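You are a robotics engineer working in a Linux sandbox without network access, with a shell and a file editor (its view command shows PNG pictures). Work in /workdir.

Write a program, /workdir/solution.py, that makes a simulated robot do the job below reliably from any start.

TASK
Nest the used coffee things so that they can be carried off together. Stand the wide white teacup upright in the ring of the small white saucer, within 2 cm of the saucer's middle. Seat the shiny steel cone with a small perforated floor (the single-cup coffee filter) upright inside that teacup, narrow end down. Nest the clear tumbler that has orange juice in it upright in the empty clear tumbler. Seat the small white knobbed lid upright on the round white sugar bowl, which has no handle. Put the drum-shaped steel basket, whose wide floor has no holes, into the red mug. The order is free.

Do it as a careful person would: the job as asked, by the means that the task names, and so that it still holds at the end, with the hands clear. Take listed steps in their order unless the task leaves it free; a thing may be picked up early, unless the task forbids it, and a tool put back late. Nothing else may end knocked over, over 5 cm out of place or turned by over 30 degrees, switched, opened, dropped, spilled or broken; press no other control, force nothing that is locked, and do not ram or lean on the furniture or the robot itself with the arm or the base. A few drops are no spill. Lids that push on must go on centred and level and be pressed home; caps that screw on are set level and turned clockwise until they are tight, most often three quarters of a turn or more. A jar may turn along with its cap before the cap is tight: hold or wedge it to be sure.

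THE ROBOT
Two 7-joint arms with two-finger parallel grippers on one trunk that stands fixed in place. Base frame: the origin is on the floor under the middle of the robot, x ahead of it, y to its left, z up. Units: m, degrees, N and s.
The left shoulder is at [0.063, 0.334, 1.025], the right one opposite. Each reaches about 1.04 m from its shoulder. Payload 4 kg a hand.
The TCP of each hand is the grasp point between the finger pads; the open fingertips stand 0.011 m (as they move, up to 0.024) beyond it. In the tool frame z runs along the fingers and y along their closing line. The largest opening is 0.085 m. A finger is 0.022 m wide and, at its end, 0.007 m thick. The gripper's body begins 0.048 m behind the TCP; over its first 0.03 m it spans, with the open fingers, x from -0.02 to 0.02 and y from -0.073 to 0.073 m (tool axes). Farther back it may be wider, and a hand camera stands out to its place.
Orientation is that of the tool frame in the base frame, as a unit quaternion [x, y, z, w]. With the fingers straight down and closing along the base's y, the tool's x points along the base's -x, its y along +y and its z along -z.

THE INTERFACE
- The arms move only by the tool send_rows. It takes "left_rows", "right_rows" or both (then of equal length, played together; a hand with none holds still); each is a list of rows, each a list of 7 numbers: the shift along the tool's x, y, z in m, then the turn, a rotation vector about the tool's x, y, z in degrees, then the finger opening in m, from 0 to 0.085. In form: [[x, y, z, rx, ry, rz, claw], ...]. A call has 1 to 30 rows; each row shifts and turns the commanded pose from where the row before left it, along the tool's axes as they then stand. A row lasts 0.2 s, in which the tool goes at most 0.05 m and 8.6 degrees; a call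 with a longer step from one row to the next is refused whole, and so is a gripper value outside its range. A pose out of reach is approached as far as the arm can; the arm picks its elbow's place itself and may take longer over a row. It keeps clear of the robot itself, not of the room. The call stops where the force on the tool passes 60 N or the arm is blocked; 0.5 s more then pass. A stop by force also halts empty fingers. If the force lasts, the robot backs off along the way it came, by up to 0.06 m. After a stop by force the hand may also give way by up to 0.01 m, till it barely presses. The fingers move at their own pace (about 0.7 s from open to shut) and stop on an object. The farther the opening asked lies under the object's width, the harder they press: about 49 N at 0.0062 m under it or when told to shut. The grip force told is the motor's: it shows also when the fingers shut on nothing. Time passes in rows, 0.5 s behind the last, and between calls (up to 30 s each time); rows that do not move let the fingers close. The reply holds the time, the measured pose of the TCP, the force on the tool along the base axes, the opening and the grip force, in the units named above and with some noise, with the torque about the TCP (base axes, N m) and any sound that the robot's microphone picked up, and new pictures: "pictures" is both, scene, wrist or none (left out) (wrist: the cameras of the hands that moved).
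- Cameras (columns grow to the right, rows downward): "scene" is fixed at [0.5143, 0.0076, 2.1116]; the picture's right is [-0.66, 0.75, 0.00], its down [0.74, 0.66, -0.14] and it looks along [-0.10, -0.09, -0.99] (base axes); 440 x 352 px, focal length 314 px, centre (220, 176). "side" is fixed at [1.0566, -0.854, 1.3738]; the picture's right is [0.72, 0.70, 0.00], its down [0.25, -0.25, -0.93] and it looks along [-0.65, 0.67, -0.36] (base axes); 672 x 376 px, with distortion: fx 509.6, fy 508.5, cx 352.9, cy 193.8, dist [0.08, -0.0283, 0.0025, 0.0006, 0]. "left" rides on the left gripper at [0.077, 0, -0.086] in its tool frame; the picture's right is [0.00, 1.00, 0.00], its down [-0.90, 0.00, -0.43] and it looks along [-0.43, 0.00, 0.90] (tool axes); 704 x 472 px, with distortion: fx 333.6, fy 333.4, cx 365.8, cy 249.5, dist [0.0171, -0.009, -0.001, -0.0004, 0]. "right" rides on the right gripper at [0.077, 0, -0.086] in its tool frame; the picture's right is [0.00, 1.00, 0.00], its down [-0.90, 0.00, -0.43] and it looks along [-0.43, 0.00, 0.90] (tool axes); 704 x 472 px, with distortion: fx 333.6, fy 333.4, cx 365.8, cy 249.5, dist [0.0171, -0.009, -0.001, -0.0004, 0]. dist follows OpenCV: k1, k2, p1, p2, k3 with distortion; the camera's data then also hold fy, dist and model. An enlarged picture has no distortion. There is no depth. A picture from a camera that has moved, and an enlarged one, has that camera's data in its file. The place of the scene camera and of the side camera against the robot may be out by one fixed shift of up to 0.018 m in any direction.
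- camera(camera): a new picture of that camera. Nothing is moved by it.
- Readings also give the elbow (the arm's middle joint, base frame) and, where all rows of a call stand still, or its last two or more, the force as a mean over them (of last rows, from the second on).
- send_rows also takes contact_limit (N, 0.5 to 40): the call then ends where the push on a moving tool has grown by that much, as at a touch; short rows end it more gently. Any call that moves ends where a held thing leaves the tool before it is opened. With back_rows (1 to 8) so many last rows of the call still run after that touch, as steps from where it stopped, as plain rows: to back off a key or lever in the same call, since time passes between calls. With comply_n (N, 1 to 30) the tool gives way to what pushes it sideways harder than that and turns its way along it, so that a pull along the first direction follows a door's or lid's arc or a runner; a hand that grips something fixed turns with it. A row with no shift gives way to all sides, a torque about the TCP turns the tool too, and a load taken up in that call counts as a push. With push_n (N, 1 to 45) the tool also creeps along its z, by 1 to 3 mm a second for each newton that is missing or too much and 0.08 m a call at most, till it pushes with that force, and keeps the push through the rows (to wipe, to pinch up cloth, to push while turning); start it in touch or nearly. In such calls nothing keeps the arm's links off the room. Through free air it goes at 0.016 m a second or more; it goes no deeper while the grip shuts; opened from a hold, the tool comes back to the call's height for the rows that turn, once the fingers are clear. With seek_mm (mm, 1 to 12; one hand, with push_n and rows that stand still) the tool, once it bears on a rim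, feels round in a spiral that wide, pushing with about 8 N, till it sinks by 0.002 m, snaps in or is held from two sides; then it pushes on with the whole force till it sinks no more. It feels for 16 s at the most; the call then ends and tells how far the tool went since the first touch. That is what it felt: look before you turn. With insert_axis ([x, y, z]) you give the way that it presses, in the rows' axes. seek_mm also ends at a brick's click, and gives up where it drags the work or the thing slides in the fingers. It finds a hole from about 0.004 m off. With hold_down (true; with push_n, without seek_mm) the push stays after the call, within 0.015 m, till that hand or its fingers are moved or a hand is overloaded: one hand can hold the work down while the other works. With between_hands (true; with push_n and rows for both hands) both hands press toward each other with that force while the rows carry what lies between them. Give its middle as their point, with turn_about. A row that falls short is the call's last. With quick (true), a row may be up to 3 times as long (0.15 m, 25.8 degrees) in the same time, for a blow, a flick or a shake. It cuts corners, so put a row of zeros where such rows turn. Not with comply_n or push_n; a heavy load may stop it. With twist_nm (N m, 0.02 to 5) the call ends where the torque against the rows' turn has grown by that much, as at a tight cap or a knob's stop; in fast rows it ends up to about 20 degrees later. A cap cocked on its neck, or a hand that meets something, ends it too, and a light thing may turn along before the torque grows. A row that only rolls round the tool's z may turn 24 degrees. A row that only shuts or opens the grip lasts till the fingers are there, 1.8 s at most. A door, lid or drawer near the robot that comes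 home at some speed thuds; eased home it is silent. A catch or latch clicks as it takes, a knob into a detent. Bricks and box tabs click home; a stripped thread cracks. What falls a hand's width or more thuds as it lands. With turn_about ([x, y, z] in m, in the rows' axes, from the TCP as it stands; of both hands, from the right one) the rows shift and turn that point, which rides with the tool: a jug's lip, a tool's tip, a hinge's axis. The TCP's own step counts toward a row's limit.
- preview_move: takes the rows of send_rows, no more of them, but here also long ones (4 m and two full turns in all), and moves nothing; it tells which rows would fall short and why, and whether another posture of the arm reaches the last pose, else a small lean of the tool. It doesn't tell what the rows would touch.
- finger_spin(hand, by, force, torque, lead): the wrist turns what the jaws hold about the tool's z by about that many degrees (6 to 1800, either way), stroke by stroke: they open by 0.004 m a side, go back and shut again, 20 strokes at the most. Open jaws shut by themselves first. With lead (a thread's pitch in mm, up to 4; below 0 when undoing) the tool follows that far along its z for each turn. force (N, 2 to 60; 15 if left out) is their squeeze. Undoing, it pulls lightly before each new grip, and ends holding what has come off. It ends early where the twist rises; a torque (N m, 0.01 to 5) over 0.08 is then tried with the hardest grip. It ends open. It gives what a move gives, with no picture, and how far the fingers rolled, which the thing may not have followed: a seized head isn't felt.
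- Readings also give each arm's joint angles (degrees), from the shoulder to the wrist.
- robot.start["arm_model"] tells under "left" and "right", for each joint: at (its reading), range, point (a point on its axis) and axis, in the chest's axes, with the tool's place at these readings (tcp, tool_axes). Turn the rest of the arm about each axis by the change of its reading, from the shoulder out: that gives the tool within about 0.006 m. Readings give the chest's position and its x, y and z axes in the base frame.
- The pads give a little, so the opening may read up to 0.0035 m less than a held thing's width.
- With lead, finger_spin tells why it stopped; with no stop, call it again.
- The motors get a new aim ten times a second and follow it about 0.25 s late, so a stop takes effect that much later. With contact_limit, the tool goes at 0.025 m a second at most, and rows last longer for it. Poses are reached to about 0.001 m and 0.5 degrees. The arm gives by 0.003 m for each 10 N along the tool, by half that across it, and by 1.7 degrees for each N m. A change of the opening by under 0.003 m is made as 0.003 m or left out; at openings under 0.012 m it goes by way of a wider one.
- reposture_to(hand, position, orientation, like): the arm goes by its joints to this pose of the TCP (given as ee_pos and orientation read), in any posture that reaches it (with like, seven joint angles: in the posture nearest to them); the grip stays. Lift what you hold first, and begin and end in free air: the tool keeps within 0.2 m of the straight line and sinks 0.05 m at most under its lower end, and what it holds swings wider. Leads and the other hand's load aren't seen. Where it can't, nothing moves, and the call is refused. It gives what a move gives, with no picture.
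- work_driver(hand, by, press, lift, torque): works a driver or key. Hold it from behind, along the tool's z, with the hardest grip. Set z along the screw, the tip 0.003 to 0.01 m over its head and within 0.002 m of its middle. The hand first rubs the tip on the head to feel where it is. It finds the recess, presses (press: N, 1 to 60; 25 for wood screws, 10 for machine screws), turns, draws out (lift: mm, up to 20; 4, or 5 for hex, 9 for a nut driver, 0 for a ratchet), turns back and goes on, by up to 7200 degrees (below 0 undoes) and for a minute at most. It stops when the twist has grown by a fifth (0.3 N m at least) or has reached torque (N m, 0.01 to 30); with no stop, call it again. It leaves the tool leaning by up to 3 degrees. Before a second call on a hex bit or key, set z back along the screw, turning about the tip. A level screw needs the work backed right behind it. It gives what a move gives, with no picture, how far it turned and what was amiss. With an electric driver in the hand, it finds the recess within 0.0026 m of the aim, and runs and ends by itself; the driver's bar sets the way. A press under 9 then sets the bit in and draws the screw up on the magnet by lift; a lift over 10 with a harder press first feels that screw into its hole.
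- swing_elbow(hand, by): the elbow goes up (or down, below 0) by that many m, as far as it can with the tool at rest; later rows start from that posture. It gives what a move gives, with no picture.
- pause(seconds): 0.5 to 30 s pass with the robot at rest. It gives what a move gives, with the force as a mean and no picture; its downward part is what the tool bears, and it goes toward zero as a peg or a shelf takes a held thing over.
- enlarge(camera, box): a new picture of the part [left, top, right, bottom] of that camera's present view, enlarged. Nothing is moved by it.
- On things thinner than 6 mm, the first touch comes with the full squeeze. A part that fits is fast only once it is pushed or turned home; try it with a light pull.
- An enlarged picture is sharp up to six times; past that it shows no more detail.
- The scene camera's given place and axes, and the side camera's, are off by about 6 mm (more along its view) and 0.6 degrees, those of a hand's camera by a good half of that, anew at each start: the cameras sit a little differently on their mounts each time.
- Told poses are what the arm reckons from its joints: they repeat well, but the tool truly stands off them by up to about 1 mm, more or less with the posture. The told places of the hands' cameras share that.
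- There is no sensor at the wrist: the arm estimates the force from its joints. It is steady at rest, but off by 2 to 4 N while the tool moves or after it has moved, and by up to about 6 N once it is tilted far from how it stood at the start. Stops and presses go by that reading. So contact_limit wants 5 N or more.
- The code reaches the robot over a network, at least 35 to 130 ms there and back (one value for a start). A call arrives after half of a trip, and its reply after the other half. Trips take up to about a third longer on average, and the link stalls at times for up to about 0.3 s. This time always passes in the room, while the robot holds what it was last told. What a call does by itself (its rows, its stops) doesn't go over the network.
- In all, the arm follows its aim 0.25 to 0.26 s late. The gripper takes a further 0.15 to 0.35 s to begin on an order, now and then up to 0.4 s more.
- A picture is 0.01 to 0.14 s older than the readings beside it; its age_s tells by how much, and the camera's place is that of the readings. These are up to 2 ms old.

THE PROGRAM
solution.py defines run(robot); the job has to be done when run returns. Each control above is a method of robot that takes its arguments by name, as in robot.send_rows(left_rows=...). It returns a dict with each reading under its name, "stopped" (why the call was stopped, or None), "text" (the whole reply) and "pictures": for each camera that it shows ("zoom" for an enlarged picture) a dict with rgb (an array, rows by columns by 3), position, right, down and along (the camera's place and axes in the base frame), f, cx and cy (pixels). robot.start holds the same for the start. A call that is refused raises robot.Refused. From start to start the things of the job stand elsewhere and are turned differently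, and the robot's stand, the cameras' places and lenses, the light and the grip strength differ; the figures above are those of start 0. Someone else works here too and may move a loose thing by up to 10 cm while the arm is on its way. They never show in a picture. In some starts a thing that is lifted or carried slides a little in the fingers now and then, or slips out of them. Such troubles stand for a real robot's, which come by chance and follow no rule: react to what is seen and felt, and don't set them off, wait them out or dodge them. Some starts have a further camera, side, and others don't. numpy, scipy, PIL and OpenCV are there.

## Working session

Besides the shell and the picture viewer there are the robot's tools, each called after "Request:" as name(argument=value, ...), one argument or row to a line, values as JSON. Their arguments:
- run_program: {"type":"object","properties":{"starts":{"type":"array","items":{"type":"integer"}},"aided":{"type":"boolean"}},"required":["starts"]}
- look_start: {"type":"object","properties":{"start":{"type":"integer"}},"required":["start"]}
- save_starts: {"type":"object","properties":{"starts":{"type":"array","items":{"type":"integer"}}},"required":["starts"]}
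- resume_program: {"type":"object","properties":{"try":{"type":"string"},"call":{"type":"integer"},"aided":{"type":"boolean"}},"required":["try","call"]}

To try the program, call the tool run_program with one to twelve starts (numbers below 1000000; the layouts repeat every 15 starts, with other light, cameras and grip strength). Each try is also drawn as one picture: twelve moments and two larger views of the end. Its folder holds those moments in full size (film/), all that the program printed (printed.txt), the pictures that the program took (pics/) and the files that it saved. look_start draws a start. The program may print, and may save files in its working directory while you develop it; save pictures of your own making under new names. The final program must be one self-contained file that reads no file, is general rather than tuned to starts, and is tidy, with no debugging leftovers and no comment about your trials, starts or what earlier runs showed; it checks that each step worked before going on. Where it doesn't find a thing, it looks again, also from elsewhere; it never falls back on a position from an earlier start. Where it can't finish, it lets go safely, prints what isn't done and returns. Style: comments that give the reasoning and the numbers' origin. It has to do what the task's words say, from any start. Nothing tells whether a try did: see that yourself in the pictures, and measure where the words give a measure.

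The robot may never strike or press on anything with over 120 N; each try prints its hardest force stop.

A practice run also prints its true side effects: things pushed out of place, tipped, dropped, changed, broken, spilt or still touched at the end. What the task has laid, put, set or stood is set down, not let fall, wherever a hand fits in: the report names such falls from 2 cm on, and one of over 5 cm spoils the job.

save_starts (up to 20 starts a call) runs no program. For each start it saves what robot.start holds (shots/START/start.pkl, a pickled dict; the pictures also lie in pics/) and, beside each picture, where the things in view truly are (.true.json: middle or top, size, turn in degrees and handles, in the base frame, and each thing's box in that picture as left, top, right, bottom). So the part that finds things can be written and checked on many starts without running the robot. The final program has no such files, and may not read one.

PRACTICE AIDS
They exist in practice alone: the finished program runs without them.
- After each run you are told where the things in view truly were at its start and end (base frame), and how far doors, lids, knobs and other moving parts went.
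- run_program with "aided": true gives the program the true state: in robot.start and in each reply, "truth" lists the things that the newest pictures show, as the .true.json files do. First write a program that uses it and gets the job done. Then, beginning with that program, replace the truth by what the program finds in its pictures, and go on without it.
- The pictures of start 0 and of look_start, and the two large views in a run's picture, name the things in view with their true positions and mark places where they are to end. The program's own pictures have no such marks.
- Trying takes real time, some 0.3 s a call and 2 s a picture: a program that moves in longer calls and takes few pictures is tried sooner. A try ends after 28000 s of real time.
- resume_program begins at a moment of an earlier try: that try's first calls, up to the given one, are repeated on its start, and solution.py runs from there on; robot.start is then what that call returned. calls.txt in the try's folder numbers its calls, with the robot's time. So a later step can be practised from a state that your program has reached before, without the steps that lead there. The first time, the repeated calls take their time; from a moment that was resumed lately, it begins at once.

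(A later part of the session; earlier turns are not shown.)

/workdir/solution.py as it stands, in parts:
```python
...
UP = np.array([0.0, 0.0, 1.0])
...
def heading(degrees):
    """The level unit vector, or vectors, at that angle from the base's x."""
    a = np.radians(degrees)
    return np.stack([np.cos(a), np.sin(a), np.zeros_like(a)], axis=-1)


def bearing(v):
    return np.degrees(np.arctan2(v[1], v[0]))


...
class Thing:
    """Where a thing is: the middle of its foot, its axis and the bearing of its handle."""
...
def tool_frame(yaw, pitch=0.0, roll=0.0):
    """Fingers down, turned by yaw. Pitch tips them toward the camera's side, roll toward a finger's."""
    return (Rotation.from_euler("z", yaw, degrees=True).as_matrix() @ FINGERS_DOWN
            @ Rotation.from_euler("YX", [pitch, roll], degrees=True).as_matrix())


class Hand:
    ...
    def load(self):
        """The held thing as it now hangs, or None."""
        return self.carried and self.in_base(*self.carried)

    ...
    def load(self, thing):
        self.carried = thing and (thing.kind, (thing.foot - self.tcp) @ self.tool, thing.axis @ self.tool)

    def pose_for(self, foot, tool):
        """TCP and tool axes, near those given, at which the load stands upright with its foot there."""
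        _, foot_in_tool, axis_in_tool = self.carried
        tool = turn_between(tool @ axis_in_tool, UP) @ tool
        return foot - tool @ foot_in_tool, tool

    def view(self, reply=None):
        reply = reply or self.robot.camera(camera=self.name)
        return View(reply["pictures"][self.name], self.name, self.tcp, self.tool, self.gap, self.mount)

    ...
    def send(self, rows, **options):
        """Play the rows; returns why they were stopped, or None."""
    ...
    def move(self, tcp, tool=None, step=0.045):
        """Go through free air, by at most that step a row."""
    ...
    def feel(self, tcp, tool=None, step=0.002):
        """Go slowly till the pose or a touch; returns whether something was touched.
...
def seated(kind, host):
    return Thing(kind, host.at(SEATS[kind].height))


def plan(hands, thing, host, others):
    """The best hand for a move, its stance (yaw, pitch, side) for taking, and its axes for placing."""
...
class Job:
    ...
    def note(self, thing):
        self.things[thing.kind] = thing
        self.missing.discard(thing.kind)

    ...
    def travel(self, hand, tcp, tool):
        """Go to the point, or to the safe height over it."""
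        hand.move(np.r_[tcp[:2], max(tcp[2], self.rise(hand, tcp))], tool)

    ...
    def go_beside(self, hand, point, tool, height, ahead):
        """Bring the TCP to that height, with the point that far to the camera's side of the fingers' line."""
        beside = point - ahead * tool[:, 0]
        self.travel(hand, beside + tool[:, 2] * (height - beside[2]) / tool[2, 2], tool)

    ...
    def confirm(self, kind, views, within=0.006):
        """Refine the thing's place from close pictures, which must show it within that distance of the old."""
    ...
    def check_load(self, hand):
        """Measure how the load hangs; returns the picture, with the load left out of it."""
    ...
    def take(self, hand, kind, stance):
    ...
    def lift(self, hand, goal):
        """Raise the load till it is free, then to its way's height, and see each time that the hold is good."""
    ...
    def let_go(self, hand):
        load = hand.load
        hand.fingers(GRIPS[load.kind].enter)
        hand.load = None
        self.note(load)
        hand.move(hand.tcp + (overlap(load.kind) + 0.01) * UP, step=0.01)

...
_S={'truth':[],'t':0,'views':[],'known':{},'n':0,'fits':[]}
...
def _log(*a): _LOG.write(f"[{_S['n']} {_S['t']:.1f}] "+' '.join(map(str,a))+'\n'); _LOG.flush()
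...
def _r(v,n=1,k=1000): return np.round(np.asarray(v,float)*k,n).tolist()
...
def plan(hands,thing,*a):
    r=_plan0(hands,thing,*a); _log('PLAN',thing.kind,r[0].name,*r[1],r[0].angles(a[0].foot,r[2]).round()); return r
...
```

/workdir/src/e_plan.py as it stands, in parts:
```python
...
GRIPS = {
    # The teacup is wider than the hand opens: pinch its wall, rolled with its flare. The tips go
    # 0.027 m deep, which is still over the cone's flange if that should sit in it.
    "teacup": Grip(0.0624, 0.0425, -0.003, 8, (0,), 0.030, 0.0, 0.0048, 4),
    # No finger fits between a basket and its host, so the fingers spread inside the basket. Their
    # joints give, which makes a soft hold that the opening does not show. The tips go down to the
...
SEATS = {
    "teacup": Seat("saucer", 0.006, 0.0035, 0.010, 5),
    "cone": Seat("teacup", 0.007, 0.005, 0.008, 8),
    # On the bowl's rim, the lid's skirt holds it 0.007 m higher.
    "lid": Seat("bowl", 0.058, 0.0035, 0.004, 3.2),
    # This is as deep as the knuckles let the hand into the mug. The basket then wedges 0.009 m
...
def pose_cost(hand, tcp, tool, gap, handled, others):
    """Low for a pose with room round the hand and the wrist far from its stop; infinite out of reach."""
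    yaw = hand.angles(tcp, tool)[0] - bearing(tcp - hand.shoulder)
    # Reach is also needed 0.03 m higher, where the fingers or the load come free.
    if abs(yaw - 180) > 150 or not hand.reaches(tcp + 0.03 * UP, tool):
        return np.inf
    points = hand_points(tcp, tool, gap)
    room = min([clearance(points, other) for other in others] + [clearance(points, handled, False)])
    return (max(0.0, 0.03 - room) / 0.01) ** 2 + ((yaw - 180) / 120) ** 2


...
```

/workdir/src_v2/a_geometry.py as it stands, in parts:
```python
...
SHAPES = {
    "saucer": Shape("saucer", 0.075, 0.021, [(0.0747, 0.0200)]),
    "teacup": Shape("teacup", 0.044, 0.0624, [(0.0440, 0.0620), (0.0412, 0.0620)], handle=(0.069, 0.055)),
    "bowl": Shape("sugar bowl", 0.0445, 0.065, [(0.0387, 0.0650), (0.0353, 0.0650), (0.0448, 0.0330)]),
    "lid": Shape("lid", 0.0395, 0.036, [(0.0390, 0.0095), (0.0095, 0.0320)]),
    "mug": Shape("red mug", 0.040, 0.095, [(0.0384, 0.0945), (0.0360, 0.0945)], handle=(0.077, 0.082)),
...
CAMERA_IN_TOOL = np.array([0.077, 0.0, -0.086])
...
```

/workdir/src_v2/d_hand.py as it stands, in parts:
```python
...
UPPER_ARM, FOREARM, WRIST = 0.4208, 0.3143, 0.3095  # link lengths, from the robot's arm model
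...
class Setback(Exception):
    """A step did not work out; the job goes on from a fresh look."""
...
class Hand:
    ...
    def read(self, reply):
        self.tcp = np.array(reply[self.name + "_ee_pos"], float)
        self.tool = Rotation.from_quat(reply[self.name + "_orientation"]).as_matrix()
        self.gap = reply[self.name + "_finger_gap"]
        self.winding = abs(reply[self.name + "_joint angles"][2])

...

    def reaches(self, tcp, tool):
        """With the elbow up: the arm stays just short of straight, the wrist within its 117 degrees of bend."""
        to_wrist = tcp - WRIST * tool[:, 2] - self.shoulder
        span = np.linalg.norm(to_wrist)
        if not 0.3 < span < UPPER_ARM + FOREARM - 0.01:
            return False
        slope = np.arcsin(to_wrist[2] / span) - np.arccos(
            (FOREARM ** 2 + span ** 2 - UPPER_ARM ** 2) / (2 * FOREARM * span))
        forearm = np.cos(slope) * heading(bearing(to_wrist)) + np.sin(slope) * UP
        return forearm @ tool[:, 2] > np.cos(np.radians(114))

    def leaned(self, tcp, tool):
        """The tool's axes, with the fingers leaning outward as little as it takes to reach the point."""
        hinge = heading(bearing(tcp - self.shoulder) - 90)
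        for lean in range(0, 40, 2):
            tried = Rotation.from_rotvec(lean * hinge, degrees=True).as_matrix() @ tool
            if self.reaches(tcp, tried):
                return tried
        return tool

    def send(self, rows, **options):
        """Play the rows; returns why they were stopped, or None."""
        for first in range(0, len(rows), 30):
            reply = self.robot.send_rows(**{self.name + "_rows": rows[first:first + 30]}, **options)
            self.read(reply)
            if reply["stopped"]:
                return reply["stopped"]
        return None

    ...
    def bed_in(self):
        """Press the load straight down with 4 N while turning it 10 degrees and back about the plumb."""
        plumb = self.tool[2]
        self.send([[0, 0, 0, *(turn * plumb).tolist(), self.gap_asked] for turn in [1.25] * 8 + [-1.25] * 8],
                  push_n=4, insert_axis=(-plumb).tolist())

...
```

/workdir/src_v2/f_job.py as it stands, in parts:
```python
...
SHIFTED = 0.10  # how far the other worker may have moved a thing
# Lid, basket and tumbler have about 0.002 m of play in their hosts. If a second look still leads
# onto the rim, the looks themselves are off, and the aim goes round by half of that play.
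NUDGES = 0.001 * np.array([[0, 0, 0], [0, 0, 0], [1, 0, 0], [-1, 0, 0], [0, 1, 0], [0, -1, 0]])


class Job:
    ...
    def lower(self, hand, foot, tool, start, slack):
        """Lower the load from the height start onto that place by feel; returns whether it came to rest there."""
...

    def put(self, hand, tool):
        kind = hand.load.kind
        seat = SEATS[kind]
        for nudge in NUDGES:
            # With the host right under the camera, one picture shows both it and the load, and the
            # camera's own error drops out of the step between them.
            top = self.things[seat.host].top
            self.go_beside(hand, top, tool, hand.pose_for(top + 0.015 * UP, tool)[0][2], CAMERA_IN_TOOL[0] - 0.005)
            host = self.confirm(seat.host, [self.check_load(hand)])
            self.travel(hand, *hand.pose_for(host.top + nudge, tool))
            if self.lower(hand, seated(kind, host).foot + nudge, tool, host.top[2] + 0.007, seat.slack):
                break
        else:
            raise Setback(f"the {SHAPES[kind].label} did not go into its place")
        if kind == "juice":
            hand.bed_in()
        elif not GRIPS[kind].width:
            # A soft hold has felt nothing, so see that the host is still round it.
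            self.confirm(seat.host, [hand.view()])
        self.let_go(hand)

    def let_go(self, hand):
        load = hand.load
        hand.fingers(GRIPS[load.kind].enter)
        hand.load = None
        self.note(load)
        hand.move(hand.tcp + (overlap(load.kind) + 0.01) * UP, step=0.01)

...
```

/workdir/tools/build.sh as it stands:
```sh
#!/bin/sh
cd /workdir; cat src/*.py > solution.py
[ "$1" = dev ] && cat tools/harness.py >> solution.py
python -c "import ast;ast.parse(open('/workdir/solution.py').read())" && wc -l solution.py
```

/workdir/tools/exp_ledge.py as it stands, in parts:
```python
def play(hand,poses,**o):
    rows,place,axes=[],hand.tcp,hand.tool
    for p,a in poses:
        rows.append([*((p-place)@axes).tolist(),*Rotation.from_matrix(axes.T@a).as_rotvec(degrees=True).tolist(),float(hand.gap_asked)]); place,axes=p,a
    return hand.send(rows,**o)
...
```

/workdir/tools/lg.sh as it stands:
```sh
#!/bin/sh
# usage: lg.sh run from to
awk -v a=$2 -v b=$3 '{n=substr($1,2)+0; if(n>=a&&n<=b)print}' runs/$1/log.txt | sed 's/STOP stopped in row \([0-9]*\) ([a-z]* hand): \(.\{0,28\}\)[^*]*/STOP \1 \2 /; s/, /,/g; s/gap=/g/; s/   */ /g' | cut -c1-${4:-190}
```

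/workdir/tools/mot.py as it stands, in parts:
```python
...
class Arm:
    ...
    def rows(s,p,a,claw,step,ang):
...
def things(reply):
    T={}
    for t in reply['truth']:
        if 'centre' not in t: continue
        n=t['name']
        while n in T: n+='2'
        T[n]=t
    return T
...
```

```bash
cd /workdir; tools/lg.sh 018_start53 0 30 210; grep -E 'TRIAL|PLAN|fit|Trace|Error' runs/018_start53/log.txt | tail -n +9 | cut -c1-190
```

```text
[1 0.0] PLAN juice right 195 45 1 [180. 45. -0.]
[2 210.2] r move<travel n=8 p=[0.4852,-0.1892,1.07] g0.0851 gf=0.1 F=[-0.7,-1.5,0.6] j=[-25,-6,-40,124,-10,16,6] 
[3 210.2] fit confirm<take juice v[0] score 0.63 moved [0.2,-1.8,0.0] tilt 0.0 | err [0.2,-1.8,0.3] true tilt 0
[4 211.6] r move<take n=2 p=[0.4847,-0.1916,1.0306] g0.0851 gf=0.0 F=[0.2,-0.2,1.7] j=[-35,-1,-53,129,3,6,-6] 
[5 211.6] fit confirm<take juice v[1] score 0.59 moved [-0.5,0.6,0.0] tilt 0.0 | err [-0.3,-1.2,0.3] true tilt 0
[6 212.8] r move<take n=1 p=[0.4846,-0.1909,1.0254] g0.0851 gf=0.1 F=[0.3,-1.2,2.0] j=[-43,0,-62,130,18,5,-21] 
[7 216.0] r feel<take n=12 p=[0.4835,-0.191,0.9782] g0.0851 gf=0.1 F=[-0.2,-0.2,1.2] j=[-30,10,-57,136,117,16,-119] 
[8 217.8] r fingers<take n=3 p=[0.4838,-0.1911,0.9788] g0.0779 gf=40.4 F=[-0.9,-1.6,2.9] j=[-30,10,-57,136,117,15,-119] 
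[9 220.0] r move<lift n=4 p=[0.4829,-0.1912,0.9972] g0.0779 gf=40.4 F=[-0.5,-0.6,-0.5] j=[-28,4,-51,134,103,8,-106] *glass [0.49,-0.189,0.975] tilt 0 foot 0.929
[10 220.0] fit check_load<lift juice v[2] score 0.74 moved [0.6,-1.0,-1.4] tilt 1.4 | err [-0.6,-1.3,-1.8] true tilt 0
[11 225.5] r move<lift n=5 p=[0.4832,-0.1909,1.086] g0.0779 gf=40.5 F=[1.0,-0.8,-3.2] j=[-68,25,-113,122,68,41,-66] *glass [0.49,-0.189,1.063] tilt 0 foot 1.017
[12 225.5] fit check_load<lift juice v[3] score 0.73 moved [0.6,-1.1,-1.4] tilt 1.5 | err [-0.3,-1.1,-2.0] true tilt 0
[13 229.5] r move<travel n=8 p=[0.4799,-0.4044,1.0873] g0.0779 gf=40.3 F=[0.5,0.6,-1.9] j=[-93,43,-121,123,71,52,-55] *glass [0.487,-0.404,1.065] tilt 0 foot 1.018
[14 229.5] fit check_load<_run0 juice v[4] score 0.74 moved [0.1,-1.3,-1.9] tilt 1.4 | err [-0.8,-1.3,-2.1] true tilt 0
[14 229.5] fit confirm<_run0 glass v[4] score 0.80 moved [-1.6,-0.9,0.0] tilt 0.0 | err [-1.6,-0.9,0.3] true tilt 0
[15 233.6] r move<travel n=5 p=[0.62,-0.4046,1.0882] g0.0779 gf=40.2 F=[0.5,-0.6,-1.9] j=[-68,43,-97,106,79,49,-53] *glass [0.628,-0.405,1.065] tilt 1 foot 1.018
[16 235.2] r move<_run0 n=1 p=[0.6211,-0.4037,1.077] g0.0779 gf=40.1 F=[1.5,-1.1,-0.2] j=[-68,44,-96,107,80,47,-54] *glass [0.629,-0.404,1.055] tilt 2 foot 1.007
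[17 237.2] r feel<_run0 n=7 p=[0.6201,-0.4044,1.0636] g0.0779 gf=40.1 F=[0.4,0.3,-0.3] j=[-68,44,-94,109,83,46,-57] *glass [0.628,-0.404,1.041] tilt 2 foot 0.994
[18 238.6] r feel<hop n=4 p=[0.6209,-0.4045,1.0576] g0.0779 gf=40.6 F=[1.8,-2.5,3.1] j=[-67,44,-93,109,84,45,-57] *glass [0.629,-0.404,1.035] tilt 2 foot 0.988
[19 239.3] r move<hop n=1 p=[0.6214,-0.4036,1.0613] g0.0779 gf=40.9 F=[1.1,-1.4,-2.4] j=[-67,44,-94,108,83,47,-56] *glass [0.629,-0.403,1.039] tilt 1 foot 0.991
[20 240.7] r feel<hop n=3 p=[0.6217,-0.4038,1.057] g0.0779 gf=40.4 F=[-0.2,-1.5,1.4] j=[-67,44,-93,110,85,45,-59] *glass [0.63,-0.404,1.035] tilt 2 foot 0.986 *glass [0.63,-0.404,0.957] tilt 1 foot 0.91
[20 240.7] TRIAL 0 before up z11 t2 d[-1.0,0.0] low t0 z0 | 1 z2.5 after up z5 t2 d[0.0,0.0] low t1 z1 slide [0.9,1.8,1.9]
[21 243.3] r move<_run0 n=10 p=[0.6224,-0.4044,1.0868] g0.0779 gf=40.4 F=[-0.8,-0.7,-2.3] j=[-68,43,-96,106,79,48,-53] *glass [0.63,-0.404,1.064] tilt 2 foot 1.016 *glass [0.629,-0.404,0.956] tilt 0 foot 0.91
[22 243.3] fit check_load<put_back juice v[5] score 0.76 moved [0.5,-1.3,-1.9] tilt 1.0 | err [-0.3,-1.2,-1.5] true tilt 2
[23 247.3] r move<travel n=9 p=[0.4821,-0.1901,1.0874] g0.0779 gf=39.6 F=[1.9,-2.6,-0.8] j=[-65,28,-114,122,72,46,-71] *glass [0.489,-0.188,1.065] tilt 1 foot 1.018
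[24 247.3] fit check_load<put_back juice v[6] score 0.74 moved [0.3,-0.8,-1.2] tilt 0.9 | err [-1.5,-0.8,-1.2] true tilt 1
[25 250.9] r move<lower n=7 p=[0.4817,-0.1891,0.9994] g0.0779 gf=40.3 F=[0.1,0.1,-0.2] j=[-50,24,-91,134,100,35,-100] *glass [0.489,-0.187,0.977] tilt 2 foot 0.929
[26 254.3] r feel<lower n=14 p=[0.4807,-0.1894,0.9791] g0.0779 gf=40.1 F=[1.3,-0.6,-2.1] j=[-43,27,-86,137,108,40,-108] STOP 14 the force on the tool change *glass [0.487,-0.188,0.956] tilt 0 foot 0.91
[26 254.3] LOWER juice put_back True [-0.3,0.4,-0.7]
[27 255.9] r fingers<let_go n=3 p=[0.4807,-0.1894,0.9791] g0.0851 gf=0.2 F=[0.6,-1.1,0.7] j=[-43,27,-86,137,107,40,-108] 
[28 257.7] r move<let_go n=6 p=[0.4798,-0.1895,1.03] g0.0851 gf=0.0 F=[1.1,-0.4,0.6] j=[-60,22,-100,131,88,33,-88] 
[29 258.5] r move<rise n=1 p=[0.4802,-0.1896,1.0413] g0.0851 gf=0.0 F=[1.2,-0.8,1.5] j=[-62,23,-104,130,84,35,-84] 
[29 258.5] PLAN juice right 195 45 1 [180. 45. -0.]
[30 259.6] r move<travel n=1 p=[0.4827,-0.1904,1.0686] g0.0851 gf=0.1 F=[-0.9,-0.9,0.3] j=[-63,27,-110,124,74,43,-72] 
[22 243.3] fit check_load<put_back juice v[5] score 0.76 moved [0.5, -1.3, -1.9] tilt 1.0 | err [-0.3, -1.2, -1.5] true tilt 2
[24 247.3] fit check_load<put_back juice v[6] score 0.74 moved [0.3, -0.8, -1.2] tilt 0.9 | err [-1.5, -0.8, -1.2] true tilt 1
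[29 258.5] PLAN juice right 195 45 1 [180.  45.  -0.]
[31 259.6] fit confirm<take juice v[7] score 0.63 moved [-0.1, -0.5, 0.0] tilt 0.0 | err [-0.3, -1.1, 0.3] true tilt 0
[33 260.8] fit confirm<take juice v[8] score 0.57 moved [-1.3, 0.6, 0.0] tilt 0.0 | err [-1.6, -0.5, 0.3] true tilt 0
[38 268.2] fit check_load<lift juice v[9] score 0.71 moved [1.6, -2.4, -0.8] tilt 0.7 | err [-0.1, -0.9, -0.8] true tilt 0
[40 271.6] fit check_load<lift juice v[10] score 0.68 moved [1.7, -2.4, -1.4] tilt 1.3 | err [0.0, -1.0, -1.1] true tilt 0
[42 275.7] fit check_load<_run0 juice v[11] score 0.72 moved [1.0, -2.6, -1.8] tilt 1.6 | err [-0.5, -1.3, -1.4] true tilt 0
[42 275.7] fit confirm<_run0 glass v[11] score 0.77 moved [-1.0, -0.6, 0.0] tilt 0.0 | err [-1.0, -0.6, 0.3] true tilt 0
[46 283.4] TRIAL 1 before up z11 t1 d[-1.0, -1.0] low t0 z0 | 0 z1.5 after up z4 t1 d[0.0, 0.0] low t0 z0 slide [0.0, 3.1, 1.8]
[48 286.1] fit check_load<put_back juice v[12] score 0.75 moved [1.4, -2.9, -1.5] tilt 0.1 | err [-0.2, -1.1, -1.1] true tilt 1
[50 290.1] fit check_load<put_back juice v[13] score 0.72 moved [1.6, -2.6, -1.6] tilt 0.1 | err [0.1, -0.9, -1.8] true tilt 1
[55 300.8] PLAN juice right 195 45 1 [180.  45.  -0.]
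[57 301.6] fit confirm<take juice v[14] score 0.62 moved [0.5, -0.3, 0.0] tilt 0.0 | err [-0.4, -1.3, 0.3] true tilt 0
[59 302.9] fit confirm<take juice v[15] score 0.58 moved [-0.7, 0.3, 0.0] tilt 0.0 | err [-1.2, -1.0, 0.3] true tilt 0
[64 309.8] fit check_load<lift juice v[16] score 0.72 moved [0.8, 0.2, -1.7] tilt 1.5 | err [-0.1, -1.4, -1.5] true tilt 0
[66 312.7] fit check_load<lift juice v[17] score 0.69 moved [0.5, 0.1, 0.7] tilt 1.0 | err [-1.1, -1.6, 0.6] true tilt 0
[68 316.3] fit check_load<_run0 juice v[18] score 0.74 moved [0.9, 0.2, -1.8] tilt 1.4 | err [-0.8, -0.5, -2.0] true tilt 0
[68 316.3] fit confirm<_run0 glass v[18] score 0.77 moved [-1.1, -0.5, 0.0] tilt 0.0 | err [-1.1, -0.5, 0.3] true tilt 0
[72 324.3] TRIAL 2 before up z11 t2 d[-1.0, 0.0] low t0 z0 | 0 z2.8 after up z5 t2 d[0.0, 0.0] low t0 z0 slide [0.3, 0.0, 1.8]
[74 326.9] fit check_load<put_back juice v[19] score 0.76 moved [1.3, 0.0, -1.6] tilt 1.2 | err [-0.6, -0.9, -1.9] true tilt 2
[76 331.2] fit check_load<put_back juice v[20] score 0.72 moved [1.0, 0.0, -2.1] tilt 0.5 | err [-0.6, -0.8, -1.9] true tilt 1
[81 342.3] PLAN juice right 180 45 1 [180.  45.  -0.]
[83 343.4] fit confirm<take juice v[21] score 0.63 moved [-0.2, 0.5, 0.0] tilt 0.0 | err [-1.1, -1.2, 0.3] true tilt 0
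[85 344.6] fit confirm<take juice v[22] score 0.57 moved [0.1, -0.4, 0.0] tilt 0.0 | err [-1.0, -1.5, 0.3] true tilt 0
[90 352.2] fit check_load<lift juice v[23] score 0.71 moved [0.6, -0.3, -2.0] tilt 1.2 | err [-0.9, -0.7, -1.7] true tilt 0
[92 355.1] fit check_load<lift juice v[24] score 0.72 moved [0.3, -0.0, -2.1] tilt 1.5 | err [-0.6, -1.3, -1.4] true tilt 0
[94 359.4] fit check_load<_run0 juice v[25] score 0.74 moved [0.6, -0.2, -1.7] tilt 1.7 | err [-1.1, -1.0, -1.3] true tilt 0
[94 359.4] fit confirm<_run0 glass v[25] score 0.73 moved [-0.6, -0.6, 0.0] tilt 0.0 | err [-0.6, -0.6, 0.3] true tilt 0
[98 368.0] TRIAL 3 before up z12 t1 d[0.0, 1.0] low t0 z0 | 0 z0.7 after up z3 t2 d[0.0, 0.0] low t1 z0 slide [0.7, 0.4, 1.8]
[100 370.6] fit check_load<put_back juice v[26] score 0.76 moved [0.9, -0.2, -2.0] tilt 0.8 | err [-0.4, -0.5, -1.3] true tilt 2
[102 375.1] fit check_load<put_back juice v[27] score 0.73 moved [0.1, -0.4, -1.8] tilt 0.7 | err [-0.9, -1.1, -2.0] true tilt 1
```

View /workdir/runs/018_start53/film.png

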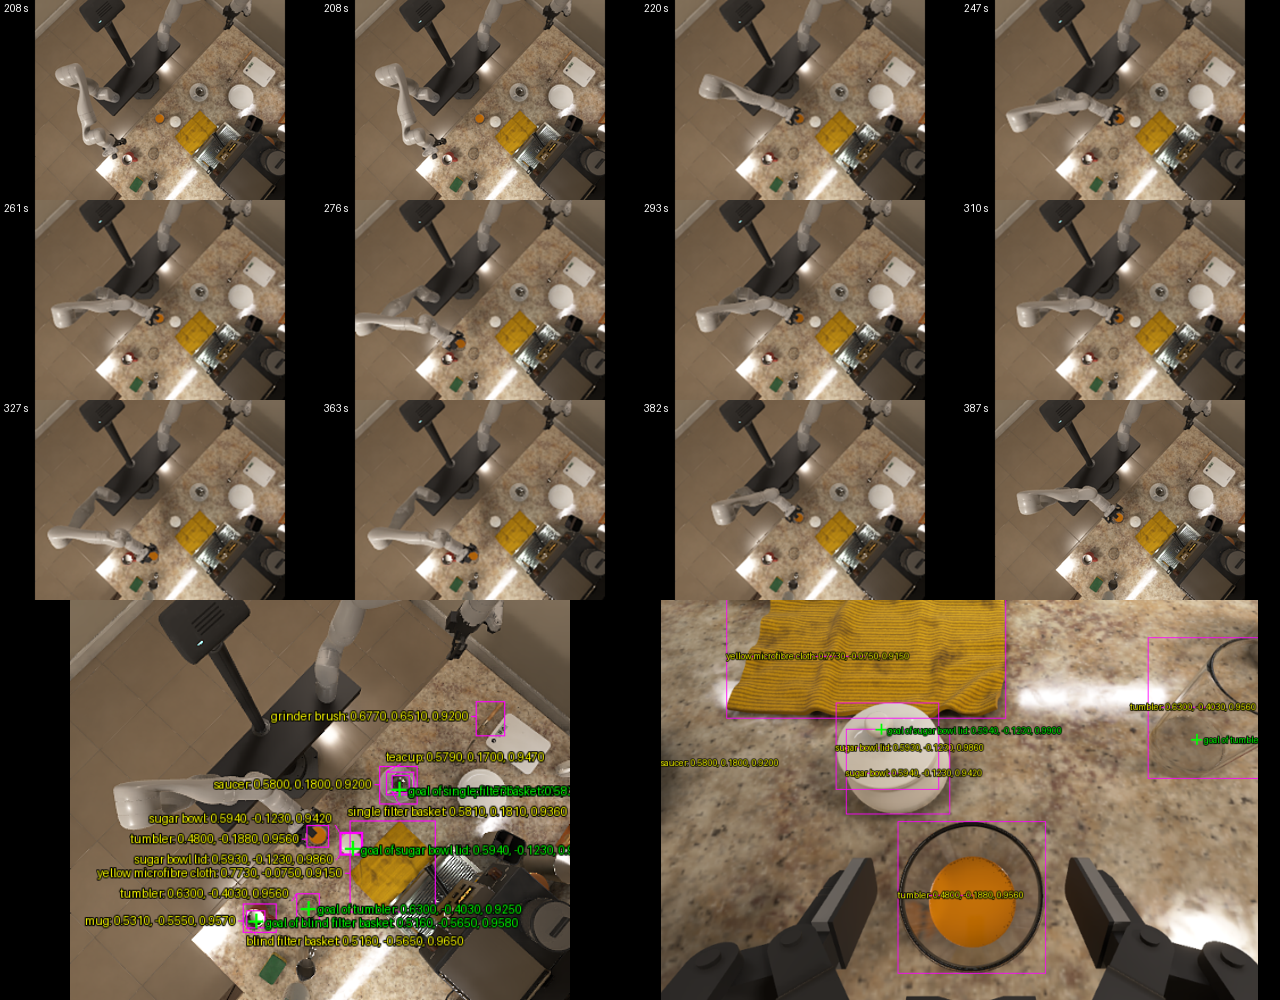

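```bash
cd /workdir; python - <<'E'
p='src/d_hand.py'; s=open(p).read()
old=s[s.index('    def reaches(self'):s.index('    def leaned(self')]
new='''    def wrist_bend(self, tcp, tool):
        """The wrist's angle at that pose with the elbow up; infinite if the arm is too short or too long for it."""
        to_wrist = tcp - WRIST * tool[:, 2] - self.shoulder
        span = np.linalg.norm(to_wrist)
        if not 0.3 < span < UPPER_ARM + FOREARM - 0.01:
            return np.inf
        slope = np.arcsin(to_wrist[2] / span) - np.arccos(
            (FOREARM ** 2 + span ** 2 - UPPER_ARM ** 2) / (2 * FOREARM * span))
        forearm = np.cos(slope) * heading(bearing(to_wrist)) + np.sin(slope) * UP
        return np.degrees(np.arccos(forearm @ tool[:, 2]))

    def reaches(self, tcp, tool):
        """The wrist bends by 117 degrees at the most."""
        return self.wrist_bend(tcp, tool) < 114

'''
s=s.replace(old,new); open(p,'w').write(s)
p='src/e_plan.py'; s=open(p).read()
s=s.replace('''    return (max(0.0, 0.03 - room) / 0.01) ** 2 + ((yaw - 180) / 120) ** 2
''','''    # A nearly straight wrist has to spin for small moves, and the arm then swings its elbow out.
    straight = max(0.0, 45 - hand.wrist_bend(tcp, tool))
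    return (max(0.0, 0.03 - room) / 0.01) ** 2 + ((yaw - 180) / 120) ** 2 + (straight / 10) ** 2
''')
open(p,'w').write(s)
E
sed -i 's/^N=4; AHEAD=.*/N=20; AHEAD=[0.045,0.03]/' tools/exp_pitch.py; tools/build.sh dev; cat tools/exp_pitch.py >> solution.py
```

```text
1124 solution.py
```

Request:
resume_program(
  try="015_start53",
  call=129,
  aided=true,
)

```text
start 53: the program ran to its end; ended at 309 s after 63 calls; force stops 0; side effects: none; picture: runs/019_start53/film.png
truly, at the start (base frame, m): teacup middle [0.536, 0.519, 0.941], turned -90.0 degrees; saucer middle [0.58, 0.18, 0.92], turned -90.0 degrees; single filter basket middle [0.614, 0.041, 0.923], turned -49.0 degrees; teacup top [0.536, 0.531, 0.917], turned -90.0 degrees; sugar bowl lid middle [0.443, 0.032, 0.928], turned -89.0 degrees; sugar bowl middle [0.594, -0.123, 0.942], turned 4.0 degrees; tumbler middle [0.49, -0.188, 0.956], turned -179.0 degrees; tumbler middle [0.629, -0.404, 0.956], turned -150.0 degrees; blind filter basket middle [0.62, -0.239, 0.922], turned -3.0 degrees; mug middle [0.531, -0.555, 0.957], turned 33.0 degrees
truly, at the end (base frame, m): teacup middle [0.579, 0.17, 0.947], turned -103.0 degrees; saucer middle [0.58, 0.18, 0.92], turned -90.0 degrees; single filter basket middle [0.581, 0.181, 0.936], turned -49.0 degrees; teacup top [0.581, 0.182, 0.923], turned -103.0 degrees; sugar bowl lid middle [0.593, -0.123, 0.986], turned -89.0 degrees; sugar bowl middle [0.594, -0.123, 0.942], turned 4.0 degrees; tumbler middle [0.484, -0.191, 0.956], turned 175.0 degrees; tumbler middle [0.629, -0.404, 0.956], turned -150.0 degrees; blind filter basket middle [0.516, -0.565, 0.965], turned 27.0 degrees; mug middle [0.531, -0.555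, 0.957], turned 33.0 degrees; yellow microfibre cloth middle [0.773, -0.075, 0.915], its own corners [[0.682, 0.079, 0.916], [0.673, -0.214, 0.925], [0.867, -0.23, 0.914], [0.874, 0.073, 0.913]], 98% lying open; grinder brush middle [0.677, 0.651, 0.92], turned -88.0 degrees
truly, parts that move: steam wand turns from 0 (shut) to 38 (open) degrees: -0 at the start, -0 to -0 on the way, -0 at the end; steam knob turns from 0 (shut) to 90 (open) degrees: 0 at the start, 0 to 0 on the way, 0 at the end
tion.py", line 1142, in _run0
    job.take(hand,'juice',stance); top=job.things['glass'].top; job.lift(hand,top)
                                                                ~~~~~~~~^^^^^^^^^^
  File "solution.py", line 940, in lift
    hand.move(np.r_[hand.tcp[:2], height], step=step)
    ~~~~~~~~~^^^^^^^^^^^^^^^^^^^^^^^^^^^^^^^^^^^^^^^^
  File "solution.py", line 547, in move
    raise Setback(f"the {self.name} arm was stopped: {stopped}")
<run_path>.Setback: the right arm was stopped: stopped in row 3 (right hand): the held thing left the tool; the commanded pose is now the measured one
```

```bash
cd /workdir; grep -E 'TRIAL|PLAN' runs/019_start53/log.txt | cut -c1-190; tools/lg.sh 019_start53 52 70 230 | head -20
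```

```text
[1 0.0] PLAN juice right 210 45 1 [210.  45.  -0.]
[18 235.9] TRIAL 0 before up z10 t2 d[-1.0, 1.0] low t0 z0 | 0 z1.3 after up z3 t2 d[-1.0, 0.0] low t0 z0 slide [1.3, 1.0, 1.7]
[27 254.2] PLAN juice right 210 45 1 [210.  45.  -0.]
[44 279.6] TRIAL 1 before up z10 t2 d[-2.0, 0.0] low t0 z0 | 0 z1.2 after up z3 t1 d[-1.0, 0.0] low t0 z0 slide [-0.9, 2.2, 1.7]
[53 297.0] PLAN juice right 210 45 1 [210.  45.  -0.]
[52 296.2] r move<let_go n=6 p=[0.4822,-0.1927,1.031] g0.0851 gf=0.0 F=[0.6,-1.2,1.2] j=[-5,-1,-10,131,-72,18,87] 
[53 297.0] r move<rise n=1 p=[0.4822,-0.1926,1.0406] g0.0851 gf=0.1 F=[-0.3,-0.1,0.4] j=[-5,-2,-10,130,-66,20,81] 
[53 297.0] PLAN juice right 210 45 1 [210. 45. -0.]
[54 298.1] r move<travel n=1 p=[0.4838,-0.1938,1.0692] g0.0851 gf=0.1 F=[1.0,-0.9,-0.1] j=[-13,-4,-18,124,-49,26,64] 
[55 298.1] fit confirm<take juice v[14] score 0.64 moved [0.1,-0.2,0.0] tilt 0.0 | err [-0.3,-1.7,0.3] true tilt 0
[56 299.2] r move<take n=2 p=[0.484,-0.193,1.0318] g0.0851 gf=0.0 F=[-0.1,-1.1,1.9] j=[-11,-1,-17,129,-61,18,76] 
[57 299.2] fit confirm<take juice v[15] score 0.58 moved [-1.5,0.4,0.0] tilt 0.0 | err [-1.8,-1.3,0.3] true tilt 0
[58 300.1] r move<take n=1 p=[0.4812,-0.1928,1.0241] g0.0851 gf=0.1 F=[0.6,-0.2,1.2] j=[-11,0,-17,130,-65,18,82] 
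[59 303.1] r feel<take n=12 p=[0.4833,-0.1937,0.9795] g0.0851 gf=0.1 F=[0.1,-0.8,2.6] j=[-10,6,-17,135,-104,14,123] 
[60 304.7] r fingers<take n=3 p=[0.4835,-0.1933,0.98] g0.0769 gf=40.3 F=[-1.1,0.5,4.3] j=[-10,6,-17,135,-105,14,123] 
[61 306.2] r move<lift n=4 p=[0.4836,-0.1938,1.0] g0.0769 gf=40.4 F=[-0.2,-0.4,-4.0] j=[-11,3,-18,133,-85,15,102] *glass [0.49,-0.191,0.976] tilt 0 foot 0.93
[62 306.2] fit check_load<lift juice v[16] score 0.70 moved [1.6,-1.0,0.8] tilt 0.9 | err [-1.0,-0.9,1.0] true tilt 0
[63 308.8] r move<lift n=5 p=[0.4829,-0.1935,1.052] g0.0257 gf=0.0 F=[0.6,-0.8,0.8] j=[-12,-3,-17,127,-53,22,68] STOP 3 the held thing left the tool *glass [0.484,-0.191,0.956] tilt 0 foot 0.91
[63 308.8] Traceback (most recent call last):
[63 308.8] END [] 0.91025
```

```bash
cd /workdir; cp src_v2/*.py src/; diff -r src src_v2 && echo same
cat > tools/exp_push.py <<'E'

def state():
    G=sorted([t for t in _S['truth'] if t[0]=='glass'],key=lambda t:t[1][2])
    return f"up z{G[1][1][2]*1000-1030:.0f} t{G[1][2]} d{_r((G[1][1]-G[0][1])[:2],0)} low t{G[0][2]} z{G[0][1][2]*1000-956:.0f}",G
def hop(hand,foot,tool):
    for k,d in enumerate([np.zeros(3)]+[0.0012*heading(a) for a in(0,180,60,240,120,300)]):
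        if k: hand.move(*hand.pose_for(foot+d+0.0095*UP,tool))
        hand.feel(*hand.pose_for(foot+d-0.012*UP,tool),step=0.002)
        _log('TRIAL hop',k,f"z{(hand.load.foot[2]-foot[2])*1000:.1f}",state()[0])
        if hand.load.foot[2]-foot[2]<0.003: break
    return k
def _run0(robot):
    job=Job(robot); hand=job.hands[1]; hand.mount=np.array(MOUNT); job.counter=COUNTER
    robot.camera(camera='scene')
    G=sorted([t for t in _S['truth'] if t[0]=='glass'],key=lambda t:t[1][1])
    job.note(Thing('glass',np.r_[G[0][1][:2],COUNTER])); job.note(Thing('juice',np.r_[G[1][1][:2],COUNTER]))
    _,stance,tool=plan([hand],job.things['juice'],job.things['glass'],[])
    job.take(hand,'juice',stance); top=job.things['glass'].top; job.lift(hand,top)
    job.go_beside(hand, top, tool, hand.pose_for(top + 0.015 * UP, tool)[0][2], 0.072)
    host=job.confirm('glass',[job.check_load(hand)],0.02)
    job.travel(hand,*hand.pose_for(host.top,tool)); foot=seated('juice',host).foot
    hand.move(*hand.pose_for(host.top+0.005*UP,tool),step=0.02)
    hop(hand,foot,tool)
    for n in (4,10,20,30):
        plumb=hand.tool[2]
        hand.send([[0,0,0,*(t*plumb).tolist(),0.0] for t in [1.25]*8+[-1.25]*8],push_n=n,insert_axis=(-plumb).tolist())
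        _log('TRIAL push',n,f"z{(hand.load.foot[2]-foot[2])*1000:.1f}",state()[0])
    job.let_go(hand); _log('TRIAL end',state()[0])
    hand.move(hand.tcp+[-0.2,0,-0.04],tool_frame(180,60)); hand.view()
MOUNT=[0.000841, 0.000161, -0.004948, -0.003614, -0.001057, 0.001555]; COUNTER=0.91025
E
tools/build.sh dev; cat tools/exp_push.py >> solution.py
```

```text
same
1115 solution.py
```

Request:
resume_program(
  try="015_start53",
  call=129,
  aided=true,
)

```text
start 53: the program ran to its end; ended at 260 s after 29 calls; force stops 0; side effects: none; picture: runs/020_start53/film.png
truly, at the start (base frame, m): teacup middle [0.536, 0.519, 0.941], turned -90.0 degrees; saucer middle [0.58, 0.18, 0.92], turned -90.0 degrees; single filter basket middle [0.614, 0.041, 0.923], turned -49.0 degrees; teacup top [0.536, 0.531, 0.917], turned -90.0 degrees; sugar bowl lid middle [0.443, 0.032, 0.928], turned -89.0 degrees; sugar bowl middle [0.594, -0.123, 0.942], turned 4.0 degrees; tumbler middle [0.49, -0.188, 0.956], turned -179.0 degrees; tumbler middle [0.629, -0.404, 0.956], turned -150.0 degrees; blind filter basket middle [0.62, -0.239, 0.922], turned -3.0 degrees; mug middle [0.531, -0.555, 0.957], turned 33.0 degrees
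truly, at the end (base frame, m): teacup middle [0.579, 0.17, 0.947], turned -103.0 degrees; saucer middle [0.58, 0.18, 0.92], turned -90.0 degrees; single filter basket middle [0.581, 0.181, 0.936], turned -49.0 degrees; teacup top [0.581, 0.182, 0.923], turned -103.0 degrees; sugar bowl lid middle [0.593, -0.123, 0.986], turned -89.0 degrees; sugar bowl middle [0.594, -0.123, 0.942], turned 4.0 degrees; tumbler middle [0.628, -0.404, 1.03], turned 167.0 degrees; tumbler middle [0.627, -0.403, 0.956], turned -148.0 degrees; blind filter basket middle [0.516, -0.565, 0.965], turned 27.0 degrees; mug middle [0.531, -0.555, 0.957], turned 33.0 degrees; steel milk jug middle [0.76, -0.54, 0.965], turned 110.0 degrees; sponge middle [0.695, -0.67, 0.926]; measuring jug middle [0.83, -0.705, 0.982], turned -105.0 degrees; steam wand middle [0.953, -0.199, 1.093], turned to -0.0 degrees (shut 0.0, open 38.0); yellow microfibre cloth middle [0.773, -0.075, 0.915], its own corners [[0.682, 0.079, 0.916], [0.673, -0.214, 0.925], [0.867, -0.23, 0.914], [0.874, 0.073, 0.913]], 98% lying open; steam knob middle [0.935, -0.188, 1.228], turned to 0.0 degrees (shut 0.0, open 90.0)
truly, parts that move: steam wand turns from 0 (shut) to 38 (open) degrees: -0 at the start, -0 to -0 on the way, -0 at the end; steam knob turns from 0 (shut) to 90 (open) degrees: 0 at the start, 0 to 0 on the way, 0 at the end
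Traceback (most recent call last):
  File "solution.py", line 1111, in run
    try: _run0(_Robot(robot))
         ~~~~~^^^^^^^^^^^^^^^
  File "solution.py", line 1143, in _run0
    job.let_go(hand); _log('TRIAL end',state()[0])
    ~~~~~~~~~~^^^^^^
  File "solution.py", line 972, in let_go
    hand.move(hand.tcp + (overlap(load.kind) + 0.01) * UP, step=0.01)
    ~~~~~~~~~^^^^^^^^^^^^^^^^^^^^^^^^^^^^^^^^^^^^^^^^^^^^^^^^^^^^^^^^
  File "solution.py", line 545, in move
    raise Setback(f"the {self.name} arm fell short")
<run_path>.Setback: the right arm fell short
```

```bash
cd /workdir; tools/lg.sh 020_start53 14 40 230 | head -40
```

```text
[14 226.3] fit check_load<_run0 juice v[4] score 0.53 moved [0.3,0.4,-0.3] tilt 1.3 | err [-0.2,-0.4,-0.4] true tilt 1
[14 226.3] fit confirm<_run0 glass v[4] score 0.60 moved [-1.8,-1.0,0.0] tilt 0.0 | err [-1.8,-1.0,0.3] true tilt 0
[15 228.7] r move<travel n=3 p=[0.6278,-0.4043,1.0842] g0.0792 gf=39.0 F=[0.0,-0.3,-2.4] j=[-18,40,-29,44,17,98,-1] *glass [0.628,-0.404,1.063] tilt 1 foot 1.016
[16 229.5] r move<_run0 n=1 p=[0.6273,-0.4053,1.0753] g0.0792 gf=39.6 F=[-0.1,0.2,-2.2] j=[-19,39,-29,47,17,95,-1] *glass [0.627,-0.405,1.054] tilt 1 foot 1.008
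[17 232.6] r feel<hop n=18 p=[0.6278,-0.4052,1.0575] g0.0792 gf=39.6 F=[1.3,-0.2,-1.1] j=[-20,40,-30,50,18,92,-2] STOP 12 the force on the tool change *glass [0.628,-0.405,1.036] tilt 1 foot 0.99
[17 232.6] TRIAL hop 0 z6.0 up z6 t1 d[-1.0,-1.0] low t0 z0
[18 233.4] r move<hop n=1 p=[0.628,-0.4054,1.0604] g0.0792 gf=39.7 F=[0.2,0.1,-3.2] j=[-20,40,-30,49,18,93,-2] *glass [0.628,-0.405,1.039] tilt 1 foot 0.992
[19 235.0] r feel<hop n=11 p=[0.6285,-0.4051,1.0574] g0.0792 gf=40.2 F=[0.7,0.0,-0.6] j=[-20,40,-30,49,18,93,-2] STOP 5 the force on the tool change *glass [0.628,-0.405,1.036] tilt 1 foot 0.989
[19 235.0] TRIAL hop 1 z5.9 up z6 t1 d[-1.0,-1.0] low t0 z0
[20 235.8] r move<hop n=1 p=[0.6259,-0.405,1.0607] g0.0792 gf=39.5 F=[1.2,0.8,-3.2] j=[-20,40,-30,50,18,92,-3] *glass [0.626,-0.405,1.04] tilt 1 foot 0.993 *glass [0.627,-0.404,0.956] tilt 0 foot 0.91
[21 237.4] r feel<hop n=11 p=[0.6261,-0.4051,1.0575] g0.0792 gf=40.4 F=[0.3,0.7,-1.3] j=[-20,40,-30,50,18,92,-3] STOP 5 the force on the tool change *glass [0.626,-0.405,1.036] tilt 1 foot 0.989 *glass [0.627,-0.404,0.957] tilt 1 
[21 237.4] TRIAL hop 2 z6.0 up z6 t1 d[-1.0,-1.0] low t1 z1
[22 238.2] r move<hop n=1 p=[0.6279,-0.4036,1.06] g0.0792 gf=39.1 F=[0.1,-0.2,-2.5] j=[-20,40,-30,49,18,93,-2] *glass [0.627,-0.403,1.039] tilt 1 foot 0.992 *glass [0.628,-0.404,0.956] tilt 0 foot 0.91
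[23 240.4] r feel<hop n=11 p=[0.6283,-0.4045,1.0512] g0.0792 gf=39.3 F=[1.1,-0.2,-0.1] j=[-20,40,-30,51,18,91,-2] STOP 8 the force on the tool change *glass [0.628,-0.404,1.03] tilt 1 foot 0.983
[23 240.4] TRIAL hop 3 z-0.3 up z0 t1 d[0.0,-1.0] low t0 z0
[24 244.2] r _run0<run n=16 p=[0.6276,-0.4036,1.0512] g0.0792 gf=39.6 F=[-2.0,0.5,0.1] j=[-20,40,-29,51,17,91,-2] *glass [0.626,-0.403,0.956] tilt 0 foot 0.91
[24 244.2] TRIAL push 4 z-0.3 up z0 t1 d[1.0,0.0] low t0 z0
[25 248.0] r _run0<run n=16 p=[0.6278,-0.404,1.0509] g0.0792 gf=40.3 F=[-1.0,-0.8,7.1] j=[-20,40,-29,51,17,91,-2] 
[25 248.0] TRIAL push 10 z-0.6 up z0 t1 d[1.0,0.0] low t0 z0
[26 251.8] r _run0<run n=16 p=[0.6288,-0.404,1.0503] g0.0795 gf=40.6 F=[-0.6,0.0,17.5] j=[-19,40,-28,52,17,90,-1] 
[26 251.8] TRIAL push 20 z-1.2 up z0 t2 d[0.0,-1.0] low t0 z0
[27 255.6] r _run0<run n=16 p=[0.6294,-0.4039,1.0481] g0.0792 gf=39.6 F=[0.8,-1.6,27.2] j=[-20,39,-28,53,17,89,-1] 
[27 255.6] TRIAL push 30 z-3.4 up z-1 t2 d[1.0,-1.0] low t0 z0
[28 258.0] r fingers<let_go n=3 p=[0.6294,-0.4041,1.0484] g0.0851 gf=0.1 F=[0.2,-0.8,0.5] j=[-20,39,-28,53,16,89,-1] 
[29 259.6] r move<let_go n=5 p=[0.6284,-0.4039,1.0763] g0.0851 gf=0.2 F=[-0.8,0.0,-0.7] j=[-18,40,-27,46,16,95,-1] 
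[29 259.6] Traceback (most recent call last):
[29 259.6] END [] 0.91025
```

```bash
cd /workdir; python - <<'E'
p='src/f_job.py'; s=open(p).read()
s=s.replace('''# Lid, basket and tumbler have about 0.002 m of play in their hosts. If a second look still leads
# onto the rim, the looks themselves are off, and the aim goes round by half of that play.
NUDGES = 0.001 * np.array([[0, 0, 0], [0, 0, 0], [1, 0, 0], [-1, 0, 0], [0, 1, 0], [0, -1, 0]])
''','''# Lid, basket and tumbler have about 0.002 m of play in their hosts. Where looking does not find
# the way in, the aim goes round by a good half of that play.
NUDGES = list(0.0012 * heading([0, 180, 60, 240, 120, 300]))
''')
old=s[s.index('    def put(self'):s.index('    def let_go(self')]
new='''    def work_in(self, hand, foot, tool):
        """Bring the tumbler down to where it wedges.

        Off the middle, its foot catches on the host's wall about 0.006 m short of that. It is then
        raised off the catch, but not out of the host, and lowered again a little to the side.
        """
        for nudge in NUDGES:
            if hand.load.foot[2] < foot[2] + 0.003:
                return
            self.lower(hand, foot + nudge, tool, foot[2] + 0.0095, SEATS["juice"].slack)
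        hand.bed_in()

    def put(self, hand, tool):
        kind = hand.load.kind
        seat = SEATS[kind]
        for nudge in [0.0, 0.0] + NUDGES:
            # With the host right under the camera, one picture shows both it and the load, and the
            # camera's own error drops out of the step between them.
            top = self.things[seat.host].top
            self.go_beside(hand, top, tool, hand.pose_for(top + 0.015 * UP, tool)[0][2], CAMERA_IN_TOOL[0] - 0.005)
            host = self.confirm(seat.host, [self.check_load(hand)])
            foot = seated(kind, host).foot + nudge
            self.travel(hand, *hand.pose_for(host.top + nudge, tool))
            if self.lower(hand, foot, tool, host.top[2] + 0.007, seat.slack):
                break
        else:
            raise Setback(f"the {SHAPES[kind].label} did not go into its place")
        if kind == "juice":
            self.work_in(hand, foot, tool)
        elif not GRIPS[kind].width:
            # A soft hold has felt nothing, so see that the host is still round it.
            self.confirm(seat.host, [hand.view()])
        self.let_go(hand)

'''
s=s.replace(old,new); open(p,'w').write(s)
p='src/d_hand.py'; s=open(p).read()
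old='''            reply = self.robot.send_rows(**{self.name + "_rows": rows[first:first + 30]}, **options)
'''
new='''            try:
                reply = self.robot.send_rows(**{self.name + "_rows": rows[first:first + 30]}, **options)
            except self.robot.Refused as refusal:
                raise Setback(f"the {self.name} arm refused a move: {refusal}") from refusal
'''
assert old in s
s=s.replace(old,new); open(p,'w').write(s)
E
grep -h -A2 'bed_in<' runs/015_start5[345]/log.txt | cut -c1-110; tools/build.sh dev
```

```text
[146 236.5]   r bed_in<put n=16 p=[0.6272, -0.406, 1.0546] gap=0.0792 gf=39.6 F=[0.3, 1.1, -0.5] j=[-20, 40, -
[147 238.1]   r fingers<let_go n=3 p=[0.6272, -0.406, 1.0546] gap=0.0851 gf=0.1 F=[0.1, 0.3, 1.9] j=[-20, 40, 
[148 239.8]   r move<let_go n=5 p=[0.6271, -0.4059, 1.1027] gap=0.0851 gf=0.0 F=[1.0, 0.0, -1.0] j=[-18, 40, -
--
[147 238.3]   r bed_in<put n=16 p=[0.5241, -0.4838, 1.0513] gap=0.0775 gf=45.7 F=[-1.3, -0.7, 1.4] j=[-24, 25,
[148 239.9]   r fingers<let_go n=3 p=[0.5241, -0.4838, 1.0513] gap=0.0853 gf=0.1 F=[-1.1, -0.6, 1.4] j=[-24, 2
[149 241.5]   r move<let_go n=5 p=[0.5243, -0.4839, 1.0993] gap=0.0853 gf=0.1 F=[-0.1, -1.1, 1.2] j=[-24, 24, 
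--
[146 227.4]   r bed_in<put n=16 p=[0.4452, -0.4039, 1.0503] gap=0.0792 gf=48.1 F=[-0.2, -0.2, -0.2] j=[-23, 12
[147 229.0]   r fingers<let_go n=3 p=[0.4452, -0.404, 1.0492] gap=0.0852 gf=0.1 F=[1.5, 0.0, -0.1] j=[-23, 12,
[148 230.7]   r move<let_go n=5 p=[0.4455, -0.4038, 1.0975] gap=0.0852 gf=0.0 F=[1.2, 0.6, -1.7] j=[-23, 11, -
1131 solution.py
```

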